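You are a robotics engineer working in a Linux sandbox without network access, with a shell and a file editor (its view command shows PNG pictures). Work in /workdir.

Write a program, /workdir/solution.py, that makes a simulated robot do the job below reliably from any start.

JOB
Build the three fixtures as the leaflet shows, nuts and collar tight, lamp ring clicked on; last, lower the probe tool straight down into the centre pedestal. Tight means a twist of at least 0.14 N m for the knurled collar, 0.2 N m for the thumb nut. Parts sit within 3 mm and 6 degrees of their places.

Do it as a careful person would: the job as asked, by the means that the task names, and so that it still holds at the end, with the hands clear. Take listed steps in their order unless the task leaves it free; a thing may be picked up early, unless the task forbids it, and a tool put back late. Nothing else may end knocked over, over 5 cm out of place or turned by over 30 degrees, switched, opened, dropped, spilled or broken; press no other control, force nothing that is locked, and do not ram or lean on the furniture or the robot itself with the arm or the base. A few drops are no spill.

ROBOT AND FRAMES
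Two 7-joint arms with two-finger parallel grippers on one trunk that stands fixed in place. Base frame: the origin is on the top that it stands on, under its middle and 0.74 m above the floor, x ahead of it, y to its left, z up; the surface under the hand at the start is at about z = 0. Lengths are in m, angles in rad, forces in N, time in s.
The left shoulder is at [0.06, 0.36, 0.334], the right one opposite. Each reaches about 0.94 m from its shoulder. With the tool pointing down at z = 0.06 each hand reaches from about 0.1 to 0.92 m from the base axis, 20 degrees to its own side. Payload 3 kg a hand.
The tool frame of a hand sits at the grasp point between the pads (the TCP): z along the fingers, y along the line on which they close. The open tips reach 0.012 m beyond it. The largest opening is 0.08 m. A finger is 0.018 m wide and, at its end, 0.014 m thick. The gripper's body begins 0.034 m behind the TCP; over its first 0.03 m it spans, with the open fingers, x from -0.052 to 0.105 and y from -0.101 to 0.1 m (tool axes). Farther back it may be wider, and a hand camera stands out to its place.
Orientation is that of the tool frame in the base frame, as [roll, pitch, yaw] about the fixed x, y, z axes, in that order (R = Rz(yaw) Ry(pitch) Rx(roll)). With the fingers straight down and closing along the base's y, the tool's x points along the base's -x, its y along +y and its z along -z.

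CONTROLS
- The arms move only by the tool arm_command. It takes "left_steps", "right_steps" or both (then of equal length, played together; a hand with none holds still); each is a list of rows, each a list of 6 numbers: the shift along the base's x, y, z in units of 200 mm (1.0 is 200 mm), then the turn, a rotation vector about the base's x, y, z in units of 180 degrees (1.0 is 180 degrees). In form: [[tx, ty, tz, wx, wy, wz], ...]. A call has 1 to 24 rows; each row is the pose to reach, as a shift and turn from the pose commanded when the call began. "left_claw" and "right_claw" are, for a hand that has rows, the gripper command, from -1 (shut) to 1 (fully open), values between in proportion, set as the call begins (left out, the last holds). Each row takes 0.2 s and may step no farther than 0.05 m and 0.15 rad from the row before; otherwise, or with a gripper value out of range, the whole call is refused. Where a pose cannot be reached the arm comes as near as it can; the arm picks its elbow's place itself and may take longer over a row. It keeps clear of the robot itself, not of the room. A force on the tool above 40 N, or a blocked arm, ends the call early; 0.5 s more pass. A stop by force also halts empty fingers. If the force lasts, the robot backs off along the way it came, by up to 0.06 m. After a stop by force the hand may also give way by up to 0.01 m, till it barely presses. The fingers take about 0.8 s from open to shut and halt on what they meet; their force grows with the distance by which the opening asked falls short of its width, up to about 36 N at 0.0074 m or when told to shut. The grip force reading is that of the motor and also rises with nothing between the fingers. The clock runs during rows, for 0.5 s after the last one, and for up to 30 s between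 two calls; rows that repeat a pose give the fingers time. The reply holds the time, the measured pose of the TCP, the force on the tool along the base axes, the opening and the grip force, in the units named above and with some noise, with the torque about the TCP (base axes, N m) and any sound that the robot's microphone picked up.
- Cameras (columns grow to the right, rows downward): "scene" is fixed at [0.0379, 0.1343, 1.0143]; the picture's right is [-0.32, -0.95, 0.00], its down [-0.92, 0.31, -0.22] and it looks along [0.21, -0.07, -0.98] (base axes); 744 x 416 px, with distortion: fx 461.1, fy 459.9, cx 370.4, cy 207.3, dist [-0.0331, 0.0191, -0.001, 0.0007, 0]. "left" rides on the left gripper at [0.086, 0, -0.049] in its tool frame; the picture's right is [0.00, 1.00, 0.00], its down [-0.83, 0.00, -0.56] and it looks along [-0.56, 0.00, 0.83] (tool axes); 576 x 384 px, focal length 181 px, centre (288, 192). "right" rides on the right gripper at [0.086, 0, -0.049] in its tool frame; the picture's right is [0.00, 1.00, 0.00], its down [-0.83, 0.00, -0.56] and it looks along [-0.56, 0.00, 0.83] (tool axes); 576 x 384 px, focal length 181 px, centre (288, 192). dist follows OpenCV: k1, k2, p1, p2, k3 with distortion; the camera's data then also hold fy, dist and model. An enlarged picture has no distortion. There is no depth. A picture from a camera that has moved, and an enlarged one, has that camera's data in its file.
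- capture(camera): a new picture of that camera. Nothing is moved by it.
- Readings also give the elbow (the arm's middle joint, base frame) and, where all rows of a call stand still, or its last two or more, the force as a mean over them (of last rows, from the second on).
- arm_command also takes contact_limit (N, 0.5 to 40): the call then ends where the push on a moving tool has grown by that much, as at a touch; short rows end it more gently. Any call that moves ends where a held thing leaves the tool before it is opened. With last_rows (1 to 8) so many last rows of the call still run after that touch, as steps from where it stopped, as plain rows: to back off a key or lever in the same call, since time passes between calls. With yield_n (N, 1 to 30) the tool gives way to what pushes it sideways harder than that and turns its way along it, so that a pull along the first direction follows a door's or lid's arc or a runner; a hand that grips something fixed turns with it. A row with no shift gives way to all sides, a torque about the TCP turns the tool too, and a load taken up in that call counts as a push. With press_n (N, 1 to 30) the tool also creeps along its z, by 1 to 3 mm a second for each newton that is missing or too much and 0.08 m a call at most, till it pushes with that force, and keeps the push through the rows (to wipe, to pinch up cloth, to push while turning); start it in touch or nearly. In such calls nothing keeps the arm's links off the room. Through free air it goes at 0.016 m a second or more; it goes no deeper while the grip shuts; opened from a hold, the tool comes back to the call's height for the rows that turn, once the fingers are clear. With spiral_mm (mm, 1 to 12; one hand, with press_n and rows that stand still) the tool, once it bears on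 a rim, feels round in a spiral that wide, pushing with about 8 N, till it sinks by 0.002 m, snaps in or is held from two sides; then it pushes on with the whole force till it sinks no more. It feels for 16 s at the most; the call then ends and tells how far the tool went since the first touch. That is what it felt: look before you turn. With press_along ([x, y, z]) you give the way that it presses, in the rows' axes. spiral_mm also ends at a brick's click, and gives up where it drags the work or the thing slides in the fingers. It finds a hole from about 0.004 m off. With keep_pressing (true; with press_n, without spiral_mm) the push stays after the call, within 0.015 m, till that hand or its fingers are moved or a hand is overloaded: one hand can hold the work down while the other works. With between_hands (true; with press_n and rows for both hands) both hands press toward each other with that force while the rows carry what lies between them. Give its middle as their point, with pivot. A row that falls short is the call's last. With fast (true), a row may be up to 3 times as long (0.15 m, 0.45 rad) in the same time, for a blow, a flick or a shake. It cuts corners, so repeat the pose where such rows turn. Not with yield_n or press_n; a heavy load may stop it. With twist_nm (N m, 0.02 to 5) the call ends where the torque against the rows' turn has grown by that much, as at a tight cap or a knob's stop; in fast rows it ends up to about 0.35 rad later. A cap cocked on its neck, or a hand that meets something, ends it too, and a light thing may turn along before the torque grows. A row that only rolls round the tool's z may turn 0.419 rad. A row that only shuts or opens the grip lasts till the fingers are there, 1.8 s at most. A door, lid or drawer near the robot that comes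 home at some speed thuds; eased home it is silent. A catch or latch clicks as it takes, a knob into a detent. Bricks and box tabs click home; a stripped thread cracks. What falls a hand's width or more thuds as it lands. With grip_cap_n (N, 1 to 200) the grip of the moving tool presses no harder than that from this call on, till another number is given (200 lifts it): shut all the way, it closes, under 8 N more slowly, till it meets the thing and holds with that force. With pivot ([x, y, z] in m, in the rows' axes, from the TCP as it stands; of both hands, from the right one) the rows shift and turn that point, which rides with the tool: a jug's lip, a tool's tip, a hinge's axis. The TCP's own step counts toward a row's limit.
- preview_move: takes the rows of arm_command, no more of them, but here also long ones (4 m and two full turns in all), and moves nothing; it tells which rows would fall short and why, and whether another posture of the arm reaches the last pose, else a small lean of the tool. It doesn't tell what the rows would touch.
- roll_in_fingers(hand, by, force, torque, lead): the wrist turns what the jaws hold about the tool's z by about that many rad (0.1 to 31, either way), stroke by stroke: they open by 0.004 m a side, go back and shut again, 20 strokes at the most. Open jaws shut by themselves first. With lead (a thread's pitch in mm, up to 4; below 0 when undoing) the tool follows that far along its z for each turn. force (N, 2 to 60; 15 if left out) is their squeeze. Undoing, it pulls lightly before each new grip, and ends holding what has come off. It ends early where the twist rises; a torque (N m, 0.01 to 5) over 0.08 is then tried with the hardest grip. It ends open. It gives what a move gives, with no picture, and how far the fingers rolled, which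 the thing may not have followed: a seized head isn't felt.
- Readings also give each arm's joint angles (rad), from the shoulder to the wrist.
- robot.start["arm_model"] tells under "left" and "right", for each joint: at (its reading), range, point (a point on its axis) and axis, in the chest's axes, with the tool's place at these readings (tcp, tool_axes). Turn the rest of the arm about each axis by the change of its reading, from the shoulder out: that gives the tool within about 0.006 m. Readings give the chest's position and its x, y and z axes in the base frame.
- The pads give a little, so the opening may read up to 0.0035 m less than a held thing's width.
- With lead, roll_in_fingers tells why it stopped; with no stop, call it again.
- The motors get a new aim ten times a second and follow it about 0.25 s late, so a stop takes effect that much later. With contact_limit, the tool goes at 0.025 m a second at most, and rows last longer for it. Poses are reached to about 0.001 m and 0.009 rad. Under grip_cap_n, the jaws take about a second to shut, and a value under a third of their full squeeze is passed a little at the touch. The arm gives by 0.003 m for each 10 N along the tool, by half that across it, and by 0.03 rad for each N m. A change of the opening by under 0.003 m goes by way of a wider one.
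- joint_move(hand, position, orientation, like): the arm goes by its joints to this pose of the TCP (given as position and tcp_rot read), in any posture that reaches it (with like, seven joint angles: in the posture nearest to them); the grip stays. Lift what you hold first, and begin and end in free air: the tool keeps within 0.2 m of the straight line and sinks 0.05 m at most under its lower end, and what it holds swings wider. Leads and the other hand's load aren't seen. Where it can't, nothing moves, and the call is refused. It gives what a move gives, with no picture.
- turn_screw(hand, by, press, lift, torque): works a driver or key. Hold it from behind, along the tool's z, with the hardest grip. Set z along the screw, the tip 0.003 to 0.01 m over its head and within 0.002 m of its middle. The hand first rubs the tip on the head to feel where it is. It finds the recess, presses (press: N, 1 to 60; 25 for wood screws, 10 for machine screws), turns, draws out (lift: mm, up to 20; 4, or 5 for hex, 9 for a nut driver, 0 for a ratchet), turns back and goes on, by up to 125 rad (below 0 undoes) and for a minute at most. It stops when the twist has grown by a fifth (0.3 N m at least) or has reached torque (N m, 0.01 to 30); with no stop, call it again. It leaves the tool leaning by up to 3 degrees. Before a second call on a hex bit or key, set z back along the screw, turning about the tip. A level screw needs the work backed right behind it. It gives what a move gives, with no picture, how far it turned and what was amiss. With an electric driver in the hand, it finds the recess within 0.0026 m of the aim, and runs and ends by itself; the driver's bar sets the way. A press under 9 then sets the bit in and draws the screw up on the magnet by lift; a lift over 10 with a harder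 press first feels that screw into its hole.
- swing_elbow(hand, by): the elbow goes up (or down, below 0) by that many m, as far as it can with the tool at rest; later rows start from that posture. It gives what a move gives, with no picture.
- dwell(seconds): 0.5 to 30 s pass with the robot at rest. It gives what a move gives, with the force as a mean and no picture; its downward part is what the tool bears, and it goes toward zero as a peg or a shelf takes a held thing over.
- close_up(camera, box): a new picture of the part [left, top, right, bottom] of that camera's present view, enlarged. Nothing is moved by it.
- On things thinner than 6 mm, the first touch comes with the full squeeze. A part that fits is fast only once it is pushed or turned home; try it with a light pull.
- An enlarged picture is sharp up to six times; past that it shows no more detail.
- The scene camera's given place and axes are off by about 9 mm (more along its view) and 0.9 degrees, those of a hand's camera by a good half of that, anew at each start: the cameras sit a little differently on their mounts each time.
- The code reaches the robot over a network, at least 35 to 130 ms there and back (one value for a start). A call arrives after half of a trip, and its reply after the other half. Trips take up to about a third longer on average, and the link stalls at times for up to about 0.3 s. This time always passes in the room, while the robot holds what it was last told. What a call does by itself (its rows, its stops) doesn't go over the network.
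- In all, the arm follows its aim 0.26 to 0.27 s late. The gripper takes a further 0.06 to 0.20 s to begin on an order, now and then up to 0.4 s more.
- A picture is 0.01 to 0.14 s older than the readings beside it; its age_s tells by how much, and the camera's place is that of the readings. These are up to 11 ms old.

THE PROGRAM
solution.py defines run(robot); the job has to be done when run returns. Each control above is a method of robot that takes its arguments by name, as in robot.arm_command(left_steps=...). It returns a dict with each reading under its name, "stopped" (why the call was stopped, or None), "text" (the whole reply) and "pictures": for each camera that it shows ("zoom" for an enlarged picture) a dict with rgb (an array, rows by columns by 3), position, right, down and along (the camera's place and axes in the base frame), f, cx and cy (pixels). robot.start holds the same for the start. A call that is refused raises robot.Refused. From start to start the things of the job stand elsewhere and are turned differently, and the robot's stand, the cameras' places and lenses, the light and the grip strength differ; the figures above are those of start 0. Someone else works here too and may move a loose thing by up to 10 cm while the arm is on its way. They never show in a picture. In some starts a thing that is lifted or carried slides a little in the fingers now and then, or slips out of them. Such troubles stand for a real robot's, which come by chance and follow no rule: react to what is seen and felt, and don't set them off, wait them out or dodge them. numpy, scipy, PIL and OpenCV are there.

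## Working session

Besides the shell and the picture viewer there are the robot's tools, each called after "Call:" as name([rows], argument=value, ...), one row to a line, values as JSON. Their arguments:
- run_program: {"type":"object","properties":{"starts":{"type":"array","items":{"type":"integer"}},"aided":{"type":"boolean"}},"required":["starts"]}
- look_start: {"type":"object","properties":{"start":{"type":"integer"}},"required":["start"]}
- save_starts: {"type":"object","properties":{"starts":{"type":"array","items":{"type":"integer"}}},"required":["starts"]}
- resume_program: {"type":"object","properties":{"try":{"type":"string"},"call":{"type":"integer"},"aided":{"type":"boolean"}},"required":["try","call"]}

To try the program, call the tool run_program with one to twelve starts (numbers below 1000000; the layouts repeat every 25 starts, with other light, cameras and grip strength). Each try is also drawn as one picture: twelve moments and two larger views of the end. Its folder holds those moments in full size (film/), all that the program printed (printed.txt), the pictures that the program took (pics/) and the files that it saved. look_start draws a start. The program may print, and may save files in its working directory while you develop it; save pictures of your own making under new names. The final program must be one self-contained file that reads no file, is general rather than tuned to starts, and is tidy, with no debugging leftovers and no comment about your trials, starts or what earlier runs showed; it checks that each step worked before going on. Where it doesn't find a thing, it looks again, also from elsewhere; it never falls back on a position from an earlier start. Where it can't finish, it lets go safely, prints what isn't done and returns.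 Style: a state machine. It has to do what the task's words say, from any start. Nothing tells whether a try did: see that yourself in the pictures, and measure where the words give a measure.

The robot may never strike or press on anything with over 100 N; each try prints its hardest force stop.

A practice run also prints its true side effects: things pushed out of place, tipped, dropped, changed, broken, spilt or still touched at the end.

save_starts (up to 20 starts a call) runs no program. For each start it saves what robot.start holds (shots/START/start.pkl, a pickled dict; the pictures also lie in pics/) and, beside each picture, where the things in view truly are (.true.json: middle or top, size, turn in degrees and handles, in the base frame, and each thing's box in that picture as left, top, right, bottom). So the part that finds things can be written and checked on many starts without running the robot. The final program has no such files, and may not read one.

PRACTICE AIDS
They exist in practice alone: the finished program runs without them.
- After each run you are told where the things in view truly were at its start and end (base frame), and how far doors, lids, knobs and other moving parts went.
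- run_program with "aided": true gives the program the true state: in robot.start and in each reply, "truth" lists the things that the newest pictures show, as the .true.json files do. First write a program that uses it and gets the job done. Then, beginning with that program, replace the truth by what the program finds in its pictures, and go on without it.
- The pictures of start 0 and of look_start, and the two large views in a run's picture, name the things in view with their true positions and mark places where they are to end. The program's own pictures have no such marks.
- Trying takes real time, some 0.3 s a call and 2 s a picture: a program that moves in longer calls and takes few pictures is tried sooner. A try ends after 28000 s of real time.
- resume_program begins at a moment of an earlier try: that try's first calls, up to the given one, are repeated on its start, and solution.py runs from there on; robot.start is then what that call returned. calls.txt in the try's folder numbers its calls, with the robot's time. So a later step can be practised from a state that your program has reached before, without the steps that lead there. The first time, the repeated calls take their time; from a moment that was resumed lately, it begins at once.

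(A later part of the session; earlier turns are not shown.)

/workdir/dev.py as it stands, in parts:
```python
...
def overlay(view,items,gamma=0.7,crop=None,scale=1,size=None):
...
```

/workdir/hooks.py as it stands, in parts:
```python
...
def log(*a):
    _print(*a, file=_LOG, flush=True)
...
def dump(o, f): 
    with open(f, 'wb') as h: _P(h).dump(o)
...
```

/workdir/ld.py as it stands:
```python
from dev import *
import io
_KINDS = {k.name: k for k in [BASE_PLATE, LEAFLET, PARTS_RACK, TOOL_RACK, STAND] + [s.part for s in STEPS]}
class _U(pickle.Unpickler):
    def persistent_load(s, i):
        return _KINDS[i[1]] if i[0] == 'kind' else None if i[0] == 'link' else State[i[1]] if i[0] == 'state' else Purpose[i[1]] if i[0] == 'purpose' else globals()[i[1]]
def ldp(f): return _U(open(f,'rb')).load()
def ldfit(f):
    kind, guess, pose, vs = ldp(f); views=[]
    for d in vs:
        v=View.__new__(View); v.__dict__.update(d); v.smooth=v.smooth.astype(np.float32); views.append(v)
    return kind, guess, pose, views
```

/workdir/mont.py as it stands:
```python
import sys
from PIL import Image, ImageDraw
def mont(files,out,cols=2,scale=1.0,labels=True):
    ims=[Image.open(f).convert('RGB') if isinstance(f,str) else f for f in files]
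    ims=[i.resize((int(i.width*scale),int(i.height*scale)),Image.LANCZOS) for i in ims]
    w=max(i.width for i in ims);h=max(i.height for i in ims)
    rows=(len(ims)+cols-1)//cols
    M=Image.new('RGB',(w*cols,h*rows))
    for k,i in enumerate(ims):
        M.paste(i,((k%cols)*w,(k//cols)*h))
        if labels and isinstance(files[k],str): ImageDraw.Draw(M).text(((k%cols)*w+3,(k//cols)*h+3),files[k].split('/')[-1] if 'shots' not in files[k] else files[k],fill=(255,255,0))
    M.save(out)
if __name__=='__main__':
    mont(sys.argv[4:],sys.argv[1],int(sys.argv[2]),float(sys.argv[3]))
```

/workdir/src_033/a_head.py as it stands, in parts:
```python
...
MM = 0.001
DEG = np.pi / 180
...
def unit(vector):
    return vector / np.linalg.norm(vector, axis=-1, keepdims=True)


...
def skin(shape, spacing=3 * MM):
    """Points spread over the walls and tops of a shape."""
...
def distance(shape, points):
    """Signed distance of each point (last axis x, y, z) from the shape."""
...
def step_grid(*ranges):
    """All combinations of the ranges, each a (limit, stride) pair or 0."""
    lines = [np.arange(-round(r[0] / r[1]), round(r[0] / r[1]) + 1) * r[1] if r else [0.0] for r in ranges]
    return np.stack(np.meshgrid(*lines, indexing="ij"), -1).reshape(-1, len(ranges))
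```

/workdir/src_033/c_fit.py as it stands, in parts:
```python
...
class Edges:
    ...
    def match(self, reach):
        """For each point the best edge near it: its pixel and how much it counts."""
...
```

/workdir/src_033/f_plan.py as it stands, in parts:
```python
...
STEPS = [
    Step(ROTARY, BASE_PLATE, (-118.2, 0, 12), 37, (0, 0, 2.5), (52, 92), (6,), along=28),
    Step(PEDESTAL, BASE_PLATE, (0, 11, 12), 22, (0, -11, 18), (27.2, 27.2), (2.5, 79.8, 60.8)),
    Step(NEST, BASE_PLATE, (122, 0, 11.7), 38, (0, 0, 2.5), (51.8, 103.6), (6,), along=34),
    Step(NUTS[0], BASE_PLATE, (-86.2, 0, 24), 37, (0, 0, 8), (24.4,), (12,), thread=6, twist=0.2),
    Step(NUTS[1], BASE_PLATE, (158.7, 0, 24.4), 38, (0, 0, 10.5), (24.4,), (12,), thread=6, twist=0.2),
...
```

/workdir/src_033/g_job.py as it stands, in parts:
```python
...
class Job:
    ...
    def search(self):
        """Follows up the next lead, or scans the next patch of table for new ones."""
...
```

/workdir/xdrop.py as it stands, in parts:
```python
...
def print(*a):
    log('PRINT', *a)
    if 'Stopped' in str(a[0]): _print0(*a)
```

```bash
cd /workdir && awk '/^S215 /,/^S247 /' runs/033_start9/log.txt | grep -v "^   #" | cut -c1-170 | head -70
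```

```text
S215 #889 NEXT_STEP chrome barrel real 5054 
S216 #889 PLAN chrome barrel real 5054 
S217 #889 APPROACH chrome barrel real 5054 left grip (0.0 0.0 32.0 y30.0 t0.0) w20 goal (310.0 81.4 16.1 y-90.0 t0.0) SEAT
  FIT192 refine chrome barrel sup 0.95 n429 d=[ 0.33  0.63 -0.  ] (404.7 288.0 4.0 y-90.0 t0.1)
S218 #894 GRASP chrome barrel real 5063 
  *#897 t2708 l8  {'contact_limit': 6} -> (404.6 287.4 36.4 y-60.0 t0.0) o27.5 F[0.5, 0.2, -0.3] T[0.01, 0.01, 0.02] q[0.2,0.2,-0.0,2.8,-0.0,0.1,-0.8] 
S219 #898 CARRY chrome barrel real 5069 
  *DROP at [383.5 205.5  97.6]
S220 #902 RECOVER chrome barrel real 5075 
PRINT chrome barrel: it slipped out of the fingers
S221 #903 SEARCH chrome barrel real 5076 
  FIT193 refine chrome barrel sup 0.42 n521 d=[1.53 2.99 0.02] (311.5 84.4 16.1 y-90.0 t0.0)
  FIT194 refine chrome barrel sup 0.33 n680 d=[ 0.01 -2.68  0.  ] (404.7 285.3 4.0 y-90.0 t0.1)
S222 #909 SEARCH chrome barrel real 5116 
  FIT195 refine chrome barrel sup 0.60 n299 d=[0.93 2.6  0.01] (310.9 84.0 16.1 y-90.0 t0.0)
  FIT196 refine chrome barrel sup 0.34 n868 d=[-2.31 -4.54  0.01] (402.4 283.5 4.1 y-90.0 t0.1)
S223 #918 SEARCH chrome barrel real 5177 
S224 #918 INSPECT chrome barrel real 5177 
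  FIT197 refine chrome barrel sup 0.27 n867 d=[-2.19  0.59  0.04] (308.7 84.6 16.1 y-90.0 t0.1)
  FIT198 refine chrome barrel sup 0.20 n741 d=[-5.26  5.83 -0.06] (305.7 89.9 52.0 y-146.3 t179.9)
  FIT199 slanted chrome barrel sup 0.29 n730 d=[ 2.05 -6.89  0.84] (310.8 77.7 17.0 y-90.4 t26.9)
S225 #929 SEARCH chrome barrel real 5220 
S226 #929 INSPECT chrome barrel real 5220 
  FIT200 refine chrome barrel sup 0.29 n800 d=[0.06 1.54 0.01] (327.1 209.9 9.6 y-88.9 t89.2)
  FIT201 refine chrome barrel sup 0.22 n672 d=[ 1.04  1.77 -0.01] (292.1 210.4 10.1 y89.1 t90.8)
  FIT202 slanted chrome barrel sup 0.39 n852 d=[-0.11 -4.35  9.17] (327.0 205.6 18.8 y-81.7 t89.9)
S227 #939 SEARCH chrome barrel real 5253 
  FIT203 refine chrome barrel sup 0.37 n438 d=[1.24 3.28 0.  ] (311.2 84.7 16.1 y-90.0 t0.0)
  FIT204 refine chrome barrel sup 0.41 n922 d=[-0.33 -2.38 -0.01] (404.4 285.6 4.0 y-90.0 t0.2)
S228 #949 SEARCH chrome barrel real 5304 
S229 #949 INSPECT chrome barrel real 5304 
  FIT205 refine chrome barrel sup 0.43 n480 d=[-0.46  2.83 -0.02] (326.3 212.1 10.4 y83.3 t92.6)
  FIT206 refine chrome barrel sup 0.43 n462 d=[-0.06 -7.76  0.  ] (362.6 200.1 8.8 y-96.9 t87.5)
  FIT207 slanted chrome barrel sup 0.53 n626 d=[-0.81 -1.28  2.19] (325.5 210.8 12.6 y110.0 t99.6)
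S230 #959 SEARCH chrome barrel real 5349 
  FIT208 refine chrome barrel sup 0.64 n459 d=[-0.37  1.03  0.04] (309.6 82.4 16.1 y-90.0 t0.0)
S231 #970 SEARCH chrome barrel real 5407 
S232 #970 INSPECT chrome barrel real 5407 
  FIT209 refine chrome barrel sup 0.29 n868 d=[-1.18  1.98 -0.02] (308.4 84.4 16.1 y-90.0 t0.0)
  FIT210 refine chrome barrel sup 0.24 n746 d=[-5.29 -0.9   0.02] (304.3 81.5 52.1 y-60.9 t179.9)
  FIT211 slanted chrome barrel sup 0.31 n829 d=[ 1.71 -5.6  -1.5 ] (310.1 78.8 14.6 y-90.7 t16.8)
S233 #976 SEARCH chrome barrel real 5448 
S234 #976 INSPECT chrome barrel real 5448 
  FIT212 refine chrome barrel sup 0.54 n489 d=[1.05 1.36 0.01] (314.2 192.2 9.8 y86.3 t89.9)
  FIT213 refine chrome barrel sup 0.45 n620 d=[1.43 6.63 0.09] (350.2 192.4 9.9 y-97.7 t90.1)
  FIT214 slanted chrome barrel sup 0.55 n496 d=[ 0.3   6.67 -0.22] (314.5 198.8 9.6 y109.9 t90.5)
S235 #986 SEARCH chrome barrel real 5481 
S236 #996 SEARCH chrome barrel real 5525 
S237 #1002 SEARCH chrome barrel real 5577 
S238 #1009 SEARCH chrome barrel real 5636 
S239 #1015 SEARCH chrome barrel real 5681 
S240 #1021 SEARCH chrome barrel real 5721 
S241 #1028 SEARCH chrome barrel real 5768 
S242 #1034 SEARCH chrome barrel real 5819 
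S243 #1042 SEARCH chrome barrel real 5871 
S244 #1042 INSPECT chrome barrel real 5871 
  FIT215 refine chrome barrel sup 0.32 n81 d=[-4.4  -8.51 -0.  ] (387.8 -376.7 9.7 y93.8 t89.0)
  FIT216 refine chrome barrel sup 0.32 n81 d=[-4.08 -7.26  0.  ] (424.1 -375.6 10.4 y-87.5 t91.0)
  FIT217 slanted chrome barrel sup 0.98 n49 d=[-3.86  5.35 10.69] (383.9 -371.4 20.4 y89.7 t87.5)
S245 #1049 PLAN chrome barrel real 5901 
S246 #1049 GIVE_UP chrome barrel real 5903 
PRINT Stopped at the chrome barrel: there is no way to grip it.
PRINT Not done: chrome barrel, steel plate, brass core, blue ring, spring contact, green cell, pedestal barrel, knurled collar, lamp ring, reader housing, key tool, stylu
S247 #1049 NEXT_STEP steel plate real 5903 
```

```bash
cd /workdir && cat dev.py | head -40; cat > fa.py <<'E'
"""fa.py dir n : all views of a fit, plain"""
from ld import *
import sys
ims=[]
for a in sys.argv[1:]:
    d,n=a.split(':')
    kind,guess,pose,views=ldfit(f'runs/{d}/fit{int(n):03d}.pkl')
    for v in views: ims.append(overlay(v,[(kind.shape,pose)],size=(576,384)))
mont(ims,'v/a.png',2 if len(ims)<=4 else 3)
E
python3 fa.py 033_start8:143 033_start9:200
```

```text
import os; os.environ["OMP_NUM_THREADS"]=os.environ["OPENBLAS_NUM_THREADS"]="1"
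"""helpers for offline work"""
import pickle,glob,os
from PIL import Image
from mont import mont
_src=''.join(open(f).read() for f in sorted(glob.glob('/workdir/src/[a-y]_*.py')))
exec(compile(_src,'solution_src','exec'))
np.set_printoptions(precision=2,suppress=True,linewidth=200)
def overlay(view,items,gamma=0.7,crop=None,scale=1,size=None):
    im=(255*(view.smooth/255)**gamma).astype(np.uint8)
    if scale!=1: im=cv2.resize(im,None,fx=scale,fy=scale,interpolation=cv2.INTER_CUBIC)
    allp=[]
    for shape,pose in items:
        e=Edges(shape,pose,view,0.6*MM,np.clip(shape_size(shape)/25,0.6*MM,3*MM))
        if not len(e.points): continue
        e.match(0.4*MM); ok=(np.abs(e.errors(pose))<np.maximum(0.45*MM,1.1*e.scale))&(e.weight>0.25)
        allp.append(e.pixels)
        for p,o in zip(e.pixels,ok):
            cv2.circle(im,tuple(int(round(x*16)) for x in (p+.5)*scale-.5),12,(0,255,0) if o else (255,0,255),-1,cv2.LINE_AA,4)
    I=Image.fromarray(im)
    if crop and allp:
        a=np.vstack(allp)*scale; lo=a.min(0)-crop; hi=a.max(0)+crop
        I=I.crop((int(max(lo[0],0)),int(max(lo[1],0)),int(min(hi[0],I.width)),int(min(hi[1],I.height))))
    if size:
        k=min(size[0]/I.width,size[1]/I.height); I=I.resize((int(I.width*k),int(I.height*k)),Image.LANCZOS)
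    return I.rotate(180)
def show(P): return '(%.1f %.1f %.1f yaw %.1f tilt %.1f)'%(*(P.p*1000),P.yaw/DEG,P.tilt/DEG)
import json
def load(start):
    f=sorted(glob.glob(f'/workdir/runs/01[01]_start{start}/shots.pkl'))[-1]
    return pickle.load(open(f,'rb'))
class FakeArm(Arm):
    def __init__(s,S,h):
        s.hand=h; s.side=1 if h=='left' else -1; s.mount=CAMERA; s.S=[x for x in S if x['hand']==h]
        for x in s.S:
            seen=given_camera(x['pic'])*CAMERA.inv()
            x['shot']=Shot(x['pic'],Pose(x['read'] if 'read' in x else seen.p-x['bias'],seen.R),x['opening'])
        s.shots=[x['shot'] for x in s.S if x['tag'] in('full','cal')]; s.match_readings()
    def views(s,tag): return [s.view(x['shot']) for x in s.S if x['tag']==tag]
def arms(st):
```

View /workdir/v/a.png

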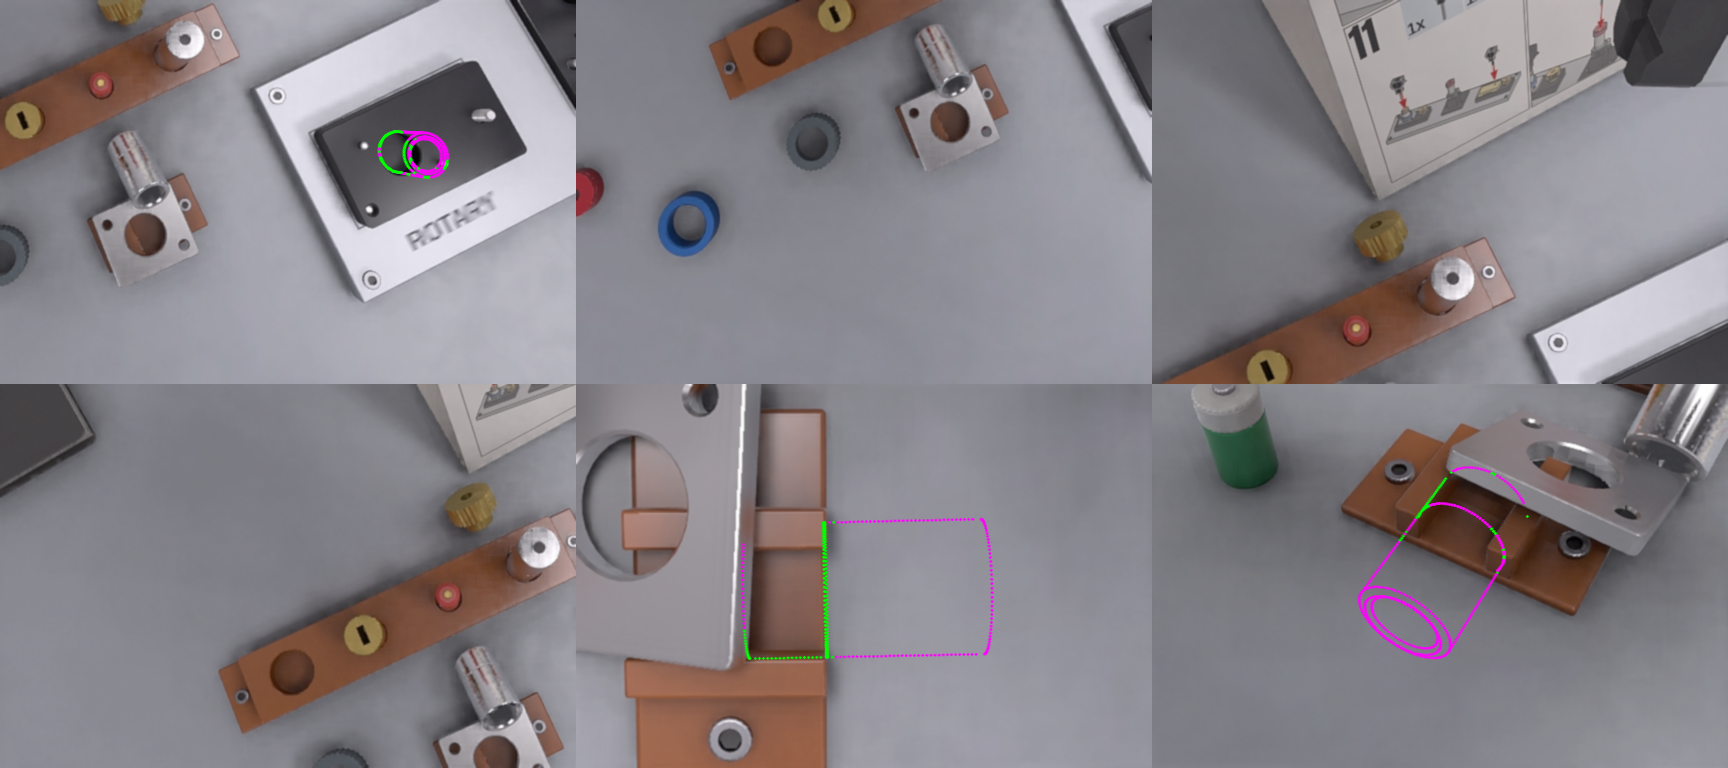

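```bash
cd /workdir && cat > mkset.py <<'E'
"""collects (scene, part, scan views, later accepted pose) from logs"""
import re,sys,glob,pickle,os
out=[]
for d in sorted(glob.glob('runs/0[23][0-9]_start*')):
    if not os.path.exists(d+'/log.txt') or int(d[5:8])<29: continue
    L=open(d+'/log.txt').read().split('\n'); cur=None; group=[]; last=None
    for l in L:
        m=re.match(r'S(\d+) #(\d+) (\w+) (.*?) real (\d+)',l)
        if m:
            if m[3]=='SEARCH': cur=dict(dir=d,S=int(m[1]),part=m[4],fit=None); group.append(cur)
            else: cur=None
            if m[3] in('PLAN','GIVE_UP') and group:
                for g in group:
                    if g['fit']: g['plan']=int(m[1]) if m[3]=='PLAN' else None; g['last']=last; out.append(g)
                group=[]
        m=re.match(r'  FIT(\d+) .* sup (\S+) n(\d+)',l)
        if m:
            last=int(m[1])
            if cur and not cur['fit']: cur['fit']=int(m[1])
pickle.dump(out,open('set.pkl','wb'))
for i,g in enumerate(out): print(i,g['dir'][5:],g['S'],g['part'],g['fit'],g['plan'],end=' | ')
E
python3 mkset.py; python3 - <<'E'
import re
for d in ('runs/032_start3',):
    t={};prev=None;clock=0;c0=0;tc={}
    for l in open(d+'/log.txt'):
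        m=re.search(r'#\d+ t(\d+)',l)
        if m: clock=int(m[1])
        m=re.match(r'S(\d+) #(\d+) (\w+) (.*?) real (\d+)',l)
        if m:
            if prev: t[prev[0]]=t.get(prev[0],0)+int(m[5])-prev[1]; tc[prev[0]]=tc.get(prev[0],0)+clock-c0
            prev=(m[3],int(m[5])); c0=clock
    print('\n',{k:(t[k],tc[k]) for k in t},sum(t.values()),clock)
E
```

```text
0 029_start0 48 first thumb nut 17 49 | 1 029_start1 64 first thumb nut 28 65 | 2 029_start1 70 first thumb nut 30 71 | 3 029_start1 76 first thumb nut 32 77 | 4 029_start1 82 first thumb nut 34 83 | 5 029_start1 88 first thumb nut 36 89 | 6 029_start1 94 first thumb nut 38 95 | 7 029_start1 100 first thumb nut 40 101 | 8 029_start5 58 first thumb nut 21 59 | 9 029_start5 64 first thumb nut 23 65 | 10 029_start5 70 first thumb nut 25 71 | 11 029_start5 76 first thumb nut 27 77 | 12 029_start5 82 first thumb nut 29 83 | 13 029_start5 88 first thumb nut 31 89 | 14 029_start5 94 first thumb nut 33 95 | 15 029_start6 35 nest base 15 36 | 16 029_start6 97 steel plate 37 99 | 17 029_start6 103 steel plate 41 105 | 18 029_start7 35 nest base 15 36 | 19 031_start0 36 nest base 14 39 | 20 031_start0 57 nest base 34 60 | 21 031_start0 104 second thumb nut 59 107 | 22 031_start0 159 steel plate 87 162 | 23 031_start0 191 blue ring 111 194 | 24 031_start0 299 reader housing 150 None | 25 031_start0 307 reader housing 151 None | 26 031_start0 317 reader housing 152 None | 27 031_start0 322 reader housing 154 None | 28 031_start1 33 nest base 14 36 | 29 031_start2 8 rotary base 3 11 | 30 031_start2 14 rotary base 12 17 | 31 031_start2 54 nest base 35 57 | 32 031_start2 146 steel plate 95 151 | 33 031_start2 154 steel plate 104 157 | 34 031_start5 33 nest base 14 36 | 35 031_start5 103 steel plate 58 106 | 36 031_start5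 109 steel plate 64 112 | 37 031_start5 142 steel plate 83 145 | 38 031_start5 148 steel plate 89 151 | 39 031_start6 34 nest base 14 37 | 40 031_start6 187 blue ring 116 190 | 41 031_start7 7 rotary base 3 10 | 42 031_start7 39 nest base 23 42 | 43 031_start7 45 nest base 32 48 | 44 031_start7 95 second thumb nut 67 98 | 45 031_start7 105 second thumb nut 74 None | 46 031_start7 106 second thumb nut 76 None | 47 031_start7 107 second thumb nut 78 None | 48 031_start7 124 second thumb nut 83 None | 49 032_start3 68 second thumb nut 25 71 | 50 033_start8 10 rotary base 3 13 | 51 033_start8 68 nest base 38 73 | 52 033_start8 76 nest base 52 79 | 53 033_start8 82 nest base 61 85 | 54 033_start8 88 nest base 70 96 | 55 033_start8 93 nest base 82 96 | 56 033_start8 99 nest base 91 102 | 57 033_start8 105 nest base 100 108 | 58 033_start8 111 nest base 109 114 | 59 033_start8 129 first thumb nut 121 133 | 60 033_start8 130 first thumb nut 122 133 | 61 033_start8 149 second thumb nut 135 152 | 62 033_start8 165 chrome barrel 143 173 | 63 033_start8 166 chrome barrel 145 173 | 64 033_start8 169 chrome barrel 150 173 | 65 033_start8 170 chrome barrel 152 173 | 66 033_start8 176 chrome barrel 157 None | 67 033_start8 177 chrome barrel 159 None | 68 033_start8 180 chrome barrel 164 None | 69 033_start8 194 chrome barrel 181 None | 70 033_start8 209 chrome barrel 188 None | 71 033_start8 217 chrome barrel 196 None | 72 033_start8 236 spring contact 198 239 | 73 033_start8 242 spring contact 204 245 | 74 033_start8 248 spring contact 210 251 | 75 033_start8 254 spring contact 216 257 | 76 033_start8 296 green cell 229 299 | 77 033_start8 322 pedestal barrel 241 325 | 78 033_start8 340 knurled collar 251 343 | 79 033_start8 356 lamp ring 259 359 | 80 033_start8 383 reader housing 272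 386 | 81 033_start8 424 probe tool 279 427 | 82 033_start9 10 rotary base 3 22 | 83 033_start9 19 rotary base 25 22 | 84 033_start9 27 rotary base 34 30 | 85 033_start9 33 rotary base 43 36 | 86 033_start9 57 pedestal block 66 None | 87 033_start9 59 pedestal block 67 None | 88 033_start9 61 pedestal block 68 None | 89 033_start9 62 pedestal block 69 None | 90 033_start9 63 pedestal block 70 None | 91 033_start9 78 pedestal block 86 None | 92 033_start9 80 pedestal block 87 None | 93 033_start9 90 pedestal block 108 None | 94 033_start9 91 pedestal block 109 None | 95 033_start9 92 pedestal block 110 None | 96 033_start9 135 nest base 128 138 | 97 033_start9 143 nest base 137 148 | 98 033_start9 151 nest base 151 154 | 99 033_start9 169 first thumb nut 163 172 | 100 033_start9 187 second thumb nut 171 190 | 101 033_start9 197 second thumb nut 183 200 | 102 033_start9 221 chrome barrel 193 245 | 103 033_start9 222 chrome barrel 195 245 | 104 033_start9 227 chrome barrel 203 245 | 105 033_start9 230 chrome barrel 208 245 | 106 033_start9 253 reader housing 220 256 | 107 033_start9 277 stylus tool 236 280 | 
 {'SURVEY': (18, 6), 'CALIBRATE': (41, 58), 'MAP': (43, 0), 'NEXT_STEP': (0, 0), 'PLAN': (22, 0), 'APPROACH': (195, 262), 'GRASP': (87, 134), 'CARRY': (742, 632), 'ALIGN': (29, 0), 'INSERT': (145, 117), 'RELEASE': (50, 66), 'CHECK': (28, 0), 'SCREW': (522, 544), 'SEARCH': (31, 14), 'INSPECT': (40, 43), 'CLICK': (0, 0)} 1993 1882
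```

```bash
cd /workdir && awk '/^S334 /,/^S350 /' runs/033_start8/log.txt | cut -c1-130 | tail -42; grep -A12 "SCREW first" runs/032_start3/log.txt | cut -c1-330
```

```text
   #1397 t3715 r2   -> (359.9 -640.2 279.9 y-20.2 t0.0) o0.0 F[0.3, -0.1, 0.1] T[-0.03, -0.01, 0.0] q[-0.7,-0.3,-0.0,2.6,-0.0,0.9,
   #1398 t3717 l0 joint_move  -> (475.2 359.6 248.8 y-11.5 t12.7) o25.6 F[0.0, 0.1, -0.3] T[-0.02, 0.03, -0.02] q[-0.0,-0.2,0.0,2.
   #1399 t3719 l0 joint_move  -> (363.8 74.4 218.9 y-43.4 t25.0) o25.6 F[0.2, -0.8, 0.5] T[-0.01, -0.01, 0.01] q[0.6,0.0,0.2,2.3,-
   #1400 t3721 l5  {'left_claw': 1.0} -> (363.7 74.3 218.9 y-43.4 t24.9) o79.8 F[0.2, -0.3, -0.4] T[0.01, -0.02, 0.02] q[0.6,0.0,0
  FIT251 refine knurled collar sup 0.60 n326 d=[ 0.08 -0.48 -0.01] (309.3 -50.6 46.2 y-90.0 t0.0)
S341 #1404 SEARCH knurled collar real 5023 
S342 #1404 INSPECT knurled collar real 5023 
   #1405 t3741 l0 joint_move  -> (350.6 87.8 85.8 y-30.0 t0.1) o79.8 F[-0.8, 0.6, 0.1] T[-0.1, -0.04, -0.02] q[0.7,0.1,0.0,2.7,-0.
   #1406 t3743 l4  {'left_claw': 0.2} -> (350.8 87.7 85.9 y-30.0 t0.1) o48.2 F[0.2, 0.0, 0.0] T[0.02, 0.0, 0.01] q[0.7,0.1,0.0,2.7
   #1408 t3745 l0 joint_move  -> (351.3 33.4 82.1 y-90.0 t40.2) o48.2 F[-0.2, 0.2, -0.4] T[0.0, 0.03, -0.01] q[0.9,0.4,0.1,2.2,-0.
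   #1409 t3746 l4  {'left_claw': 0.2} -> (351.2 43.6 70.2 y-89.8 t40.2) o48.2 F[0.1, 0.0, -0.3] T[0.04, -0.01, -0.04] q[0.9,0.5,0.
  FIT252 refine knurled collar sup 0.96 n524 d=[0.16 0.35 0.09] (351.5 87.3 12.1 y0.0 t0.0)
  FIT253 refine knurled collar sup 0.57 n572 d=[0.11 0.33 0.08] (351.4 87.3 25.1 y-154.7 t180.0)
  FIT254 slanted knurled collar sup 0.96 n525 d=[0.02 0.06 0.04] (351.5 87.4 12.1 y0.9 t0.3)
S343 #1410 PLAN knurled collar real 5051 
S344 #1410 APPROACH knurled collar real 5052 left grip (0.0 0.0 18.0 y0.0 t0.0) w27 goal (309.2 -50.1 46.2 y-45.0 t0.0) SEAT
   #1411 t3754 l4   -> (350.7 11.8 117.9 y-89.9 t40.1) o48.2 F[-0.7, -0.4, 0.6] T[0.0, 0.0, -0.02] q[0.9,0.4,0.1,2.1,-0.4,1.3,-0.3
   #1412 t3757 l0 joint_move  -> (351.7 87.4 118.7 y0.1 t0.4) o48.2 F[0.1, 0.1, -0.7] T[0.03, -0.03, -0.03] q[0.8,0.0,-0.0,2.7,0.0
   #1413 preview ok
   #1414 t3758 l4  {'left_claw': -0.12} -> (351.9 85.1 76.2 y-0.1 t0.1) o34.9 F[-0.2, 0.6, 0.7] T[0.03, 0.02, 0.0] q[0.8,0.2,-0.0,
  FIT255 refine knurled collar sup 0.98 n282 d=[-0.32 -0.22  0.04] (351.1 87.1 12.1 y0.0 t0.0)
S345 #1415 GRASP knurled collar real 5065 
   #1416 t3760 l5   -> (350.3 86.5 40.1 y-0.1 t0.1) o34.9 F[0.1, 0.2, 0.2] T[-0.02, 0.01, 0.04] q[0.8,0.3,-0.0,2.7,0.0,0.2,0.7] 
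   #1417 t3762 l4   -> (351.2 87.0 39.7 y-0.1 t0.1) o34.9 F[0.3, -0.3, -0.1] T[0.01, -0.02, -0.02] q[0.8,0.3,-0.0,2.7,0.0,0.2,0.7]
  *#1418 t3764 l5  {'contact_limit': 6} -> (351.3 87.0 29.9 y-0.1 t0.1) o34.9 F[0.3, 0.1, 0.1] T[0.02, 0.01, -0.01] q[0.8,0.3,-0.0
   #1419 t3765 l1  {'left_claw': -1.0} -> (351.3 87.0 29.7 y-0.1 t0.1) o26.7 F[0.3, 0.0, 0.1] T[-0.01, -0.02, -0.04] q[0.8,0.3,-0.
S346 #1419 CARRY knurled collar real 5072 
   #1420 t3767 l5   -> (350.6 88.7 114.6 y-0.1 t0.1) o26.7 F[-0.4, 0.1, 0.2] T[0.0, -0.02, -0.02] q[0.8,0.0,-0.0,2.7,0.0,0.4,0.7] 
   #1421 t3769 l9   -> (308.6 -49.8 128.2 y-44.6 t0.1) o26.7 F[0.8, 0.1, -0.6] T[0.01, 0.01, 0.02] q[0.9,0.2,0.1,2.5,-0.0,0.5,0.3]
   #1422 preview ok
   #1423 t3771 l4   -> (308.9 -49.3 127.8 y-45.1 t0.2) o26.7 F[-0.5, -0.3, -0.3] T[0.02, 0.0, -0.02] q[0.9,0.2,0.2,2.5,-0.0,0.5,0.
S347 #1423 ALIGN knurled collar real 5083 
  FIT256 in_hand knurled collar sup 0.96 n270 d=[ 0.14 -0.32 -0.19] (308.8 -49.5 109.9 y-45.0 t0.3)
    slid 0.96 0.96 [ 1.03 -0.14 -0.65] [-0.01 -0.19 -0.  ]
  FIT257 refine pedestal barrel sup 0.98 n223 d=[ 0.13 -0.05  0.01] (309.4 -50.2 31.9 y0.0 t0.1)
S348 #1424 INSERT knurled collar real 5085 
   #1425 t3773 l4   -> (309.4 -50.0 113.3 y-45.1 t0.2) o26.7 F[0.8, -0.5, -0.4] T[0.0, 0.0, -0.02] q[0.9,0.2,0.1,2.5,-0.1,0.5,0.3]
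  *#1426 t3778 l23  {'contact_limit': 7} -> (309.8 -49.3 67.6 y-45.1 t0.1) o26.7 F[-1.4, 1.0, 0.7] T[0.04, 0.0, -0.01] q[0.9,0.3,0
S349 #1426 SCREW knurled collar real 5102 
   #1427 t3779 l1  {'left_claw': -0.12} -> (309.8 -49.3 67.5 y-45.1 t0.1) o35.3 F[-0.2, 0.1, -0.1] T[-0.02, 0.01, 0.0] q[0.9,0.3,0
   #1428 t3781 l5   -> (310.1 -50.2 112.4 y-45.1 t0.1) o35.3 F[0.6, -0.2, -0.2] T[-0.03, 0.0, -0.01] q[0.9,0.2,0.2,2.5,-0.1,0.5,0.
S350 #1428 NEXT_STEP lamp ring real 5106 
S55 #219 SCREW first thumb nut real 413 
  *#220 t370 l19  {'press_n': 4, 'press_along': [0, 0, -1], 'twist_nm': 0.2} -> (309.8 36.0 50.5 y170.0 t0.1) o23.9 F[3.8, 1.4, 2.3] T[-0.01, 0.07, 0.04] q[0.3,0.3,0.5,2.6,-0.6,0.3,-2.0] 
   #221 t372 l1  {'left_claw': -0.19} -> (309.8 36.1 50.4 y169.8 t0.1) o31.8 F[0.0, -0.1, -1.4] T[-0.01, -0.01, -0.02] q[0.3,0.3,0.5,2.6,-0.6,0.3,-2.0] 
   #222 t373 l2   -> (309.2 36.1 43.5 y169.8 t0.2) o31.8 F[0.7, 1.1, 0.8] T[0.0, -0.01, -0.02] q[0.3,0.3,0.5,2.6,-0.7,0.2,-1.9] 
  *#223 t414 l0 roll_in_fingers {'by': 10, 'force': 20, 'torque': 0.3, 'lead': 1.0} -> (309.9 36.2 42.4 y136.5 t0.3) o38.5 F[-1.1, -0.7, 0.1] T[-0.02, 0.0, 0.01] q[0.0,0.4,0.7,2.6,-0.9,0.3,-2.3] fingers rolled: 10.001 | strokes: 5
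   #224 t415 l2   -> (309.8 36.5 44.4 y136.5 t0.4) o38.5 F[-0.1, 0.3, 0.4] T[-0.03, -0.01, -0.02] q[0.0,0.4,0.7,2.6,-0.9,0.4,-2.3] 
  *#225 t456 l0 roll_in_fingers {'by': 10, 'force': 20, 'torque': 0.3, 'lead': 1.0} -> (309.9 36.4 44.1 y103.1 t0.1) o38.3 F[-0.7, -0.2, -0.2] T[0.0, 0.03, -0.01] q[-0.1,0.5,0.8,2.6,-1.1,0.4,-2.8] fingers rolled: 10.001 | strokes: 4
   #226 t457 l2   -> (310.1 36.1 45.3 y103.2 t0.1) o38.3 F[0.0, 0.0, 0.2] T[0.01, 0.01, -0.01] q[-0.1,0.5,0.8,2.6,-1.1,0.4,-2.8] 
  *#227 t507 l0 roll_in_fingers {'by': 10, 'force': 20, 'torque': 0.3, 'lead': 1.0} -> (310.2 36.1 45.2 y-110.1 t0.6) o38.3 F[-0.2, 0.3, 0.0] T[0.01, -0.03, 0.01] q[0.3,0.3,0.5,2.6,-0.6,0.2,-0.6] fingers rolled: 10.001 | strokes: 5
   #228 t508 l2   -> (310.1 36.0 45.2 y-110.0 t0.1) o38.3 F[0.8, 0.7, 0.3] T[0.04, -0.01, -0.02] q[0.3,0.3,0.4,2.6,-0.6,0.3,-0.6] 
  *#229 t553 l0 roll_in_fingers {'by': 10, 'force': 20, 'torque': 0.3, 'lead': 1.0} -> (310.3 36.0 45.1 y-143.0 t0.4) o39.1 F[-0.1, 0.4, 0.7] T[0.0, 0.02, 0.03] q[0.2,0.4,0.6,2.6,-0.7,0.3,-1.0] fingers rolled: 10.001 | strokes: 5
   #230 t554 l2   -> (309.3 36.3 45.3 y-143.1 t0.1) o39.1 F[-0.7, -0.7, 0.0] T[0.0, 0.02, -0.02] q[0.2,0.4,0.6,2.6,-0.7,0.3,-1.0] 
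  *#231 t600 l0 roll_in_fingers {'by': 10, 'force': 20, 'torque': 0.3, 'lead': 1.0} -> (310.0 35.9 48.1 y-175.7 t0.5) o37.6 F[0.3, 0.0, 0.0] T[-0.04, 0.0, 0.03] q[0.1,0.4,0.7,2.6,-0.8,0.3,-1.5] fingers rolled: 10.001 | strokes: 5
```

```bash
cd /workdir && cat ed.py && cat > h1.py <<'E'
from dev import *
from scipy.spatial import ConvexHull
for kind in [s.part for s in STEPS]:
    g=step_grid((kind.size,MM),(kind.size,MM),(kind.height/2,MM))+kind.middle
    ins=g[distance(kind.shape,g)<0]
    for p in kind.shape:
        if p.kind=='rim' and p.corner>5*MM: ins=ins[np.linalg.norm(ins[:,:2]-p.centre,axis=1)>p.corner]
    com=ins.mean(0); P=skin(kind.shape,0.7*MM); P=P[ConvexHull(P).vertices]-com
    rng=np.random.default_rng(0); U=unit(rng.normal(size=(300,3)))
    h=lambda U:-(U@P.T).min(-1)
    for r in np.geomspace(0.08,0.003,250):
        V=unit(U[:,None]+r*rng.normal(size=(len(U),8,3))); V=np.concatenate([U[:,None],V],1); U=V[np.arange(len(U)),h(V).argmin(1)]
    out={}
    for u in U:
        t=round(np.arccos(u[2])/DEG/3)*3; a=0 if not kind.period or t in(0,180) else round(np.arctan2(u[1],u[0])%kind.period/DEG/15)*15
        out[t,a]=out.get((t,a),0)+1
    print(kind.name,[(k,round(v/3)) for k,v in sorted(out.items(),key=lambda e:-e[1]) if v>4],'have',[(round(r.tilt/DEG),round(np.arctan2(r.R[2,1],r.R[2,0])/DEG)) for r in kind.toppled])
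E
python3 h1.py
```

```text
def sub(f,a,b):
    f='src/'+f if '/' not in f and f[1]=='_' else f
    s=open(f).read(); assert s.count(a)==1,(f,a[:60],s.count(a)); open(f,'w').write(s.replace(a,b))
def between(f,a,b,new):
    f='src/'+f if '/' not in f and f[1]=='_' else f
    s=open(f).read(); assert s.count(a)==1,(f,a,s.count(a)); i=s.index(a); j=s.index(b,i+1) if b else len(s); open(f,'w').write(s[:i]+new+s[j:])
rotary base [((0, 0), 43), ((174, 240), 43), ((90, 90), 6), ((90, 270), 5), ((90, 180), 2)] have [(180, 90)]
pedestal block [((0, 0), 39), ((120, 180), 17), ((117, 90), 13), ((144, 255), 11), ((120, 360), 7), ((144, 285), 7), ((120, 0), 6)] have [(65, 90), (64, 180), (64, 0)]
nest base [((180, 0), 43), ((0, 0), 42), ((90, 90), 7), ((90, 270), 6)] have [(180, 90)]
first thumb nut [((90, 0), 37), ((57, 0), 29), ((180, 0), 25), ((0, 0), 9)] have [(90, 90), (180, 90)]
second thumb nut [((90, 0), 37), ((57, 0), 29), ((180, 0), 25), ((0, 0), 9)] have [(90, 90), (180, 90)]
chrome barrel [((90, 0), 89), ((180, 0), 7), ((0, 0), 4)] have [(90, 90), (180, 90)]
steel plate [((180, 0), 47), ((0, 0), 46), ((90, 90), 4), ((90, 0), 2)] have [(180, 90)]
brass core [((84, 15), 10), ((84, 90), 9), ((84, 75), 9), ((84, 135), 9), ((180, 0), 8), ((84, 30), 8), ((84, 120), 8), ((84, 105), 7), ((84, 45), 7), ((84, 60), 7), ((84, 150), 6), ((84, 165), 5), ((84, 0), 3), ((84, 180), 3), ((0, 0), 2)] have [(85, 90), (180, 90)]
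blue ring [((0, 0), 37), ((180, 0), 34), ((90, 0), 29)] have [(90, 90)]
spring contact [((90, 0), 99)] have [(90, 90)]
green cell [((90, 0), 86), ((165, 0), 7), ((0, 0), 6)] have [(90, 90)]
pedestal barrel [((90, 0), 97), ((180, 0), 2)] have [(90, 90), (180, 90)]
knurled collar [((90, 0), 43), ((0, 0), 30), ((180, 0), 28)] have [(90, 90), (180, 90)]
lamp ring [((90, 0), 36), ((0, 0), 32), ((180, 0), 31)] have [(90, 90), (180, 90)]
reader housing [((0, 0), 38), ((180, 0), 35), ((90, 90), 11), ((90, 270), 8), ((90, 180), 5), ((90, 0), 2)] have [(180, 90)]
key tool [((84, 90), 81), ((180, 0), 12), ((129, 0), 2)] have [(90, 90), (82, 90), (180, 90)]
stylus tool [((81, 90), 48), ((90, 90), 36), ((180, 0), 13), ((129, 180), 2)] have [(90, 90), (82, 90), (180, 90)]
probe tool [((90, 90), 76), ((180, 0), 18), ((81, 90), 6)] have [(90, 90), (80, 90), (180, 90)]
```

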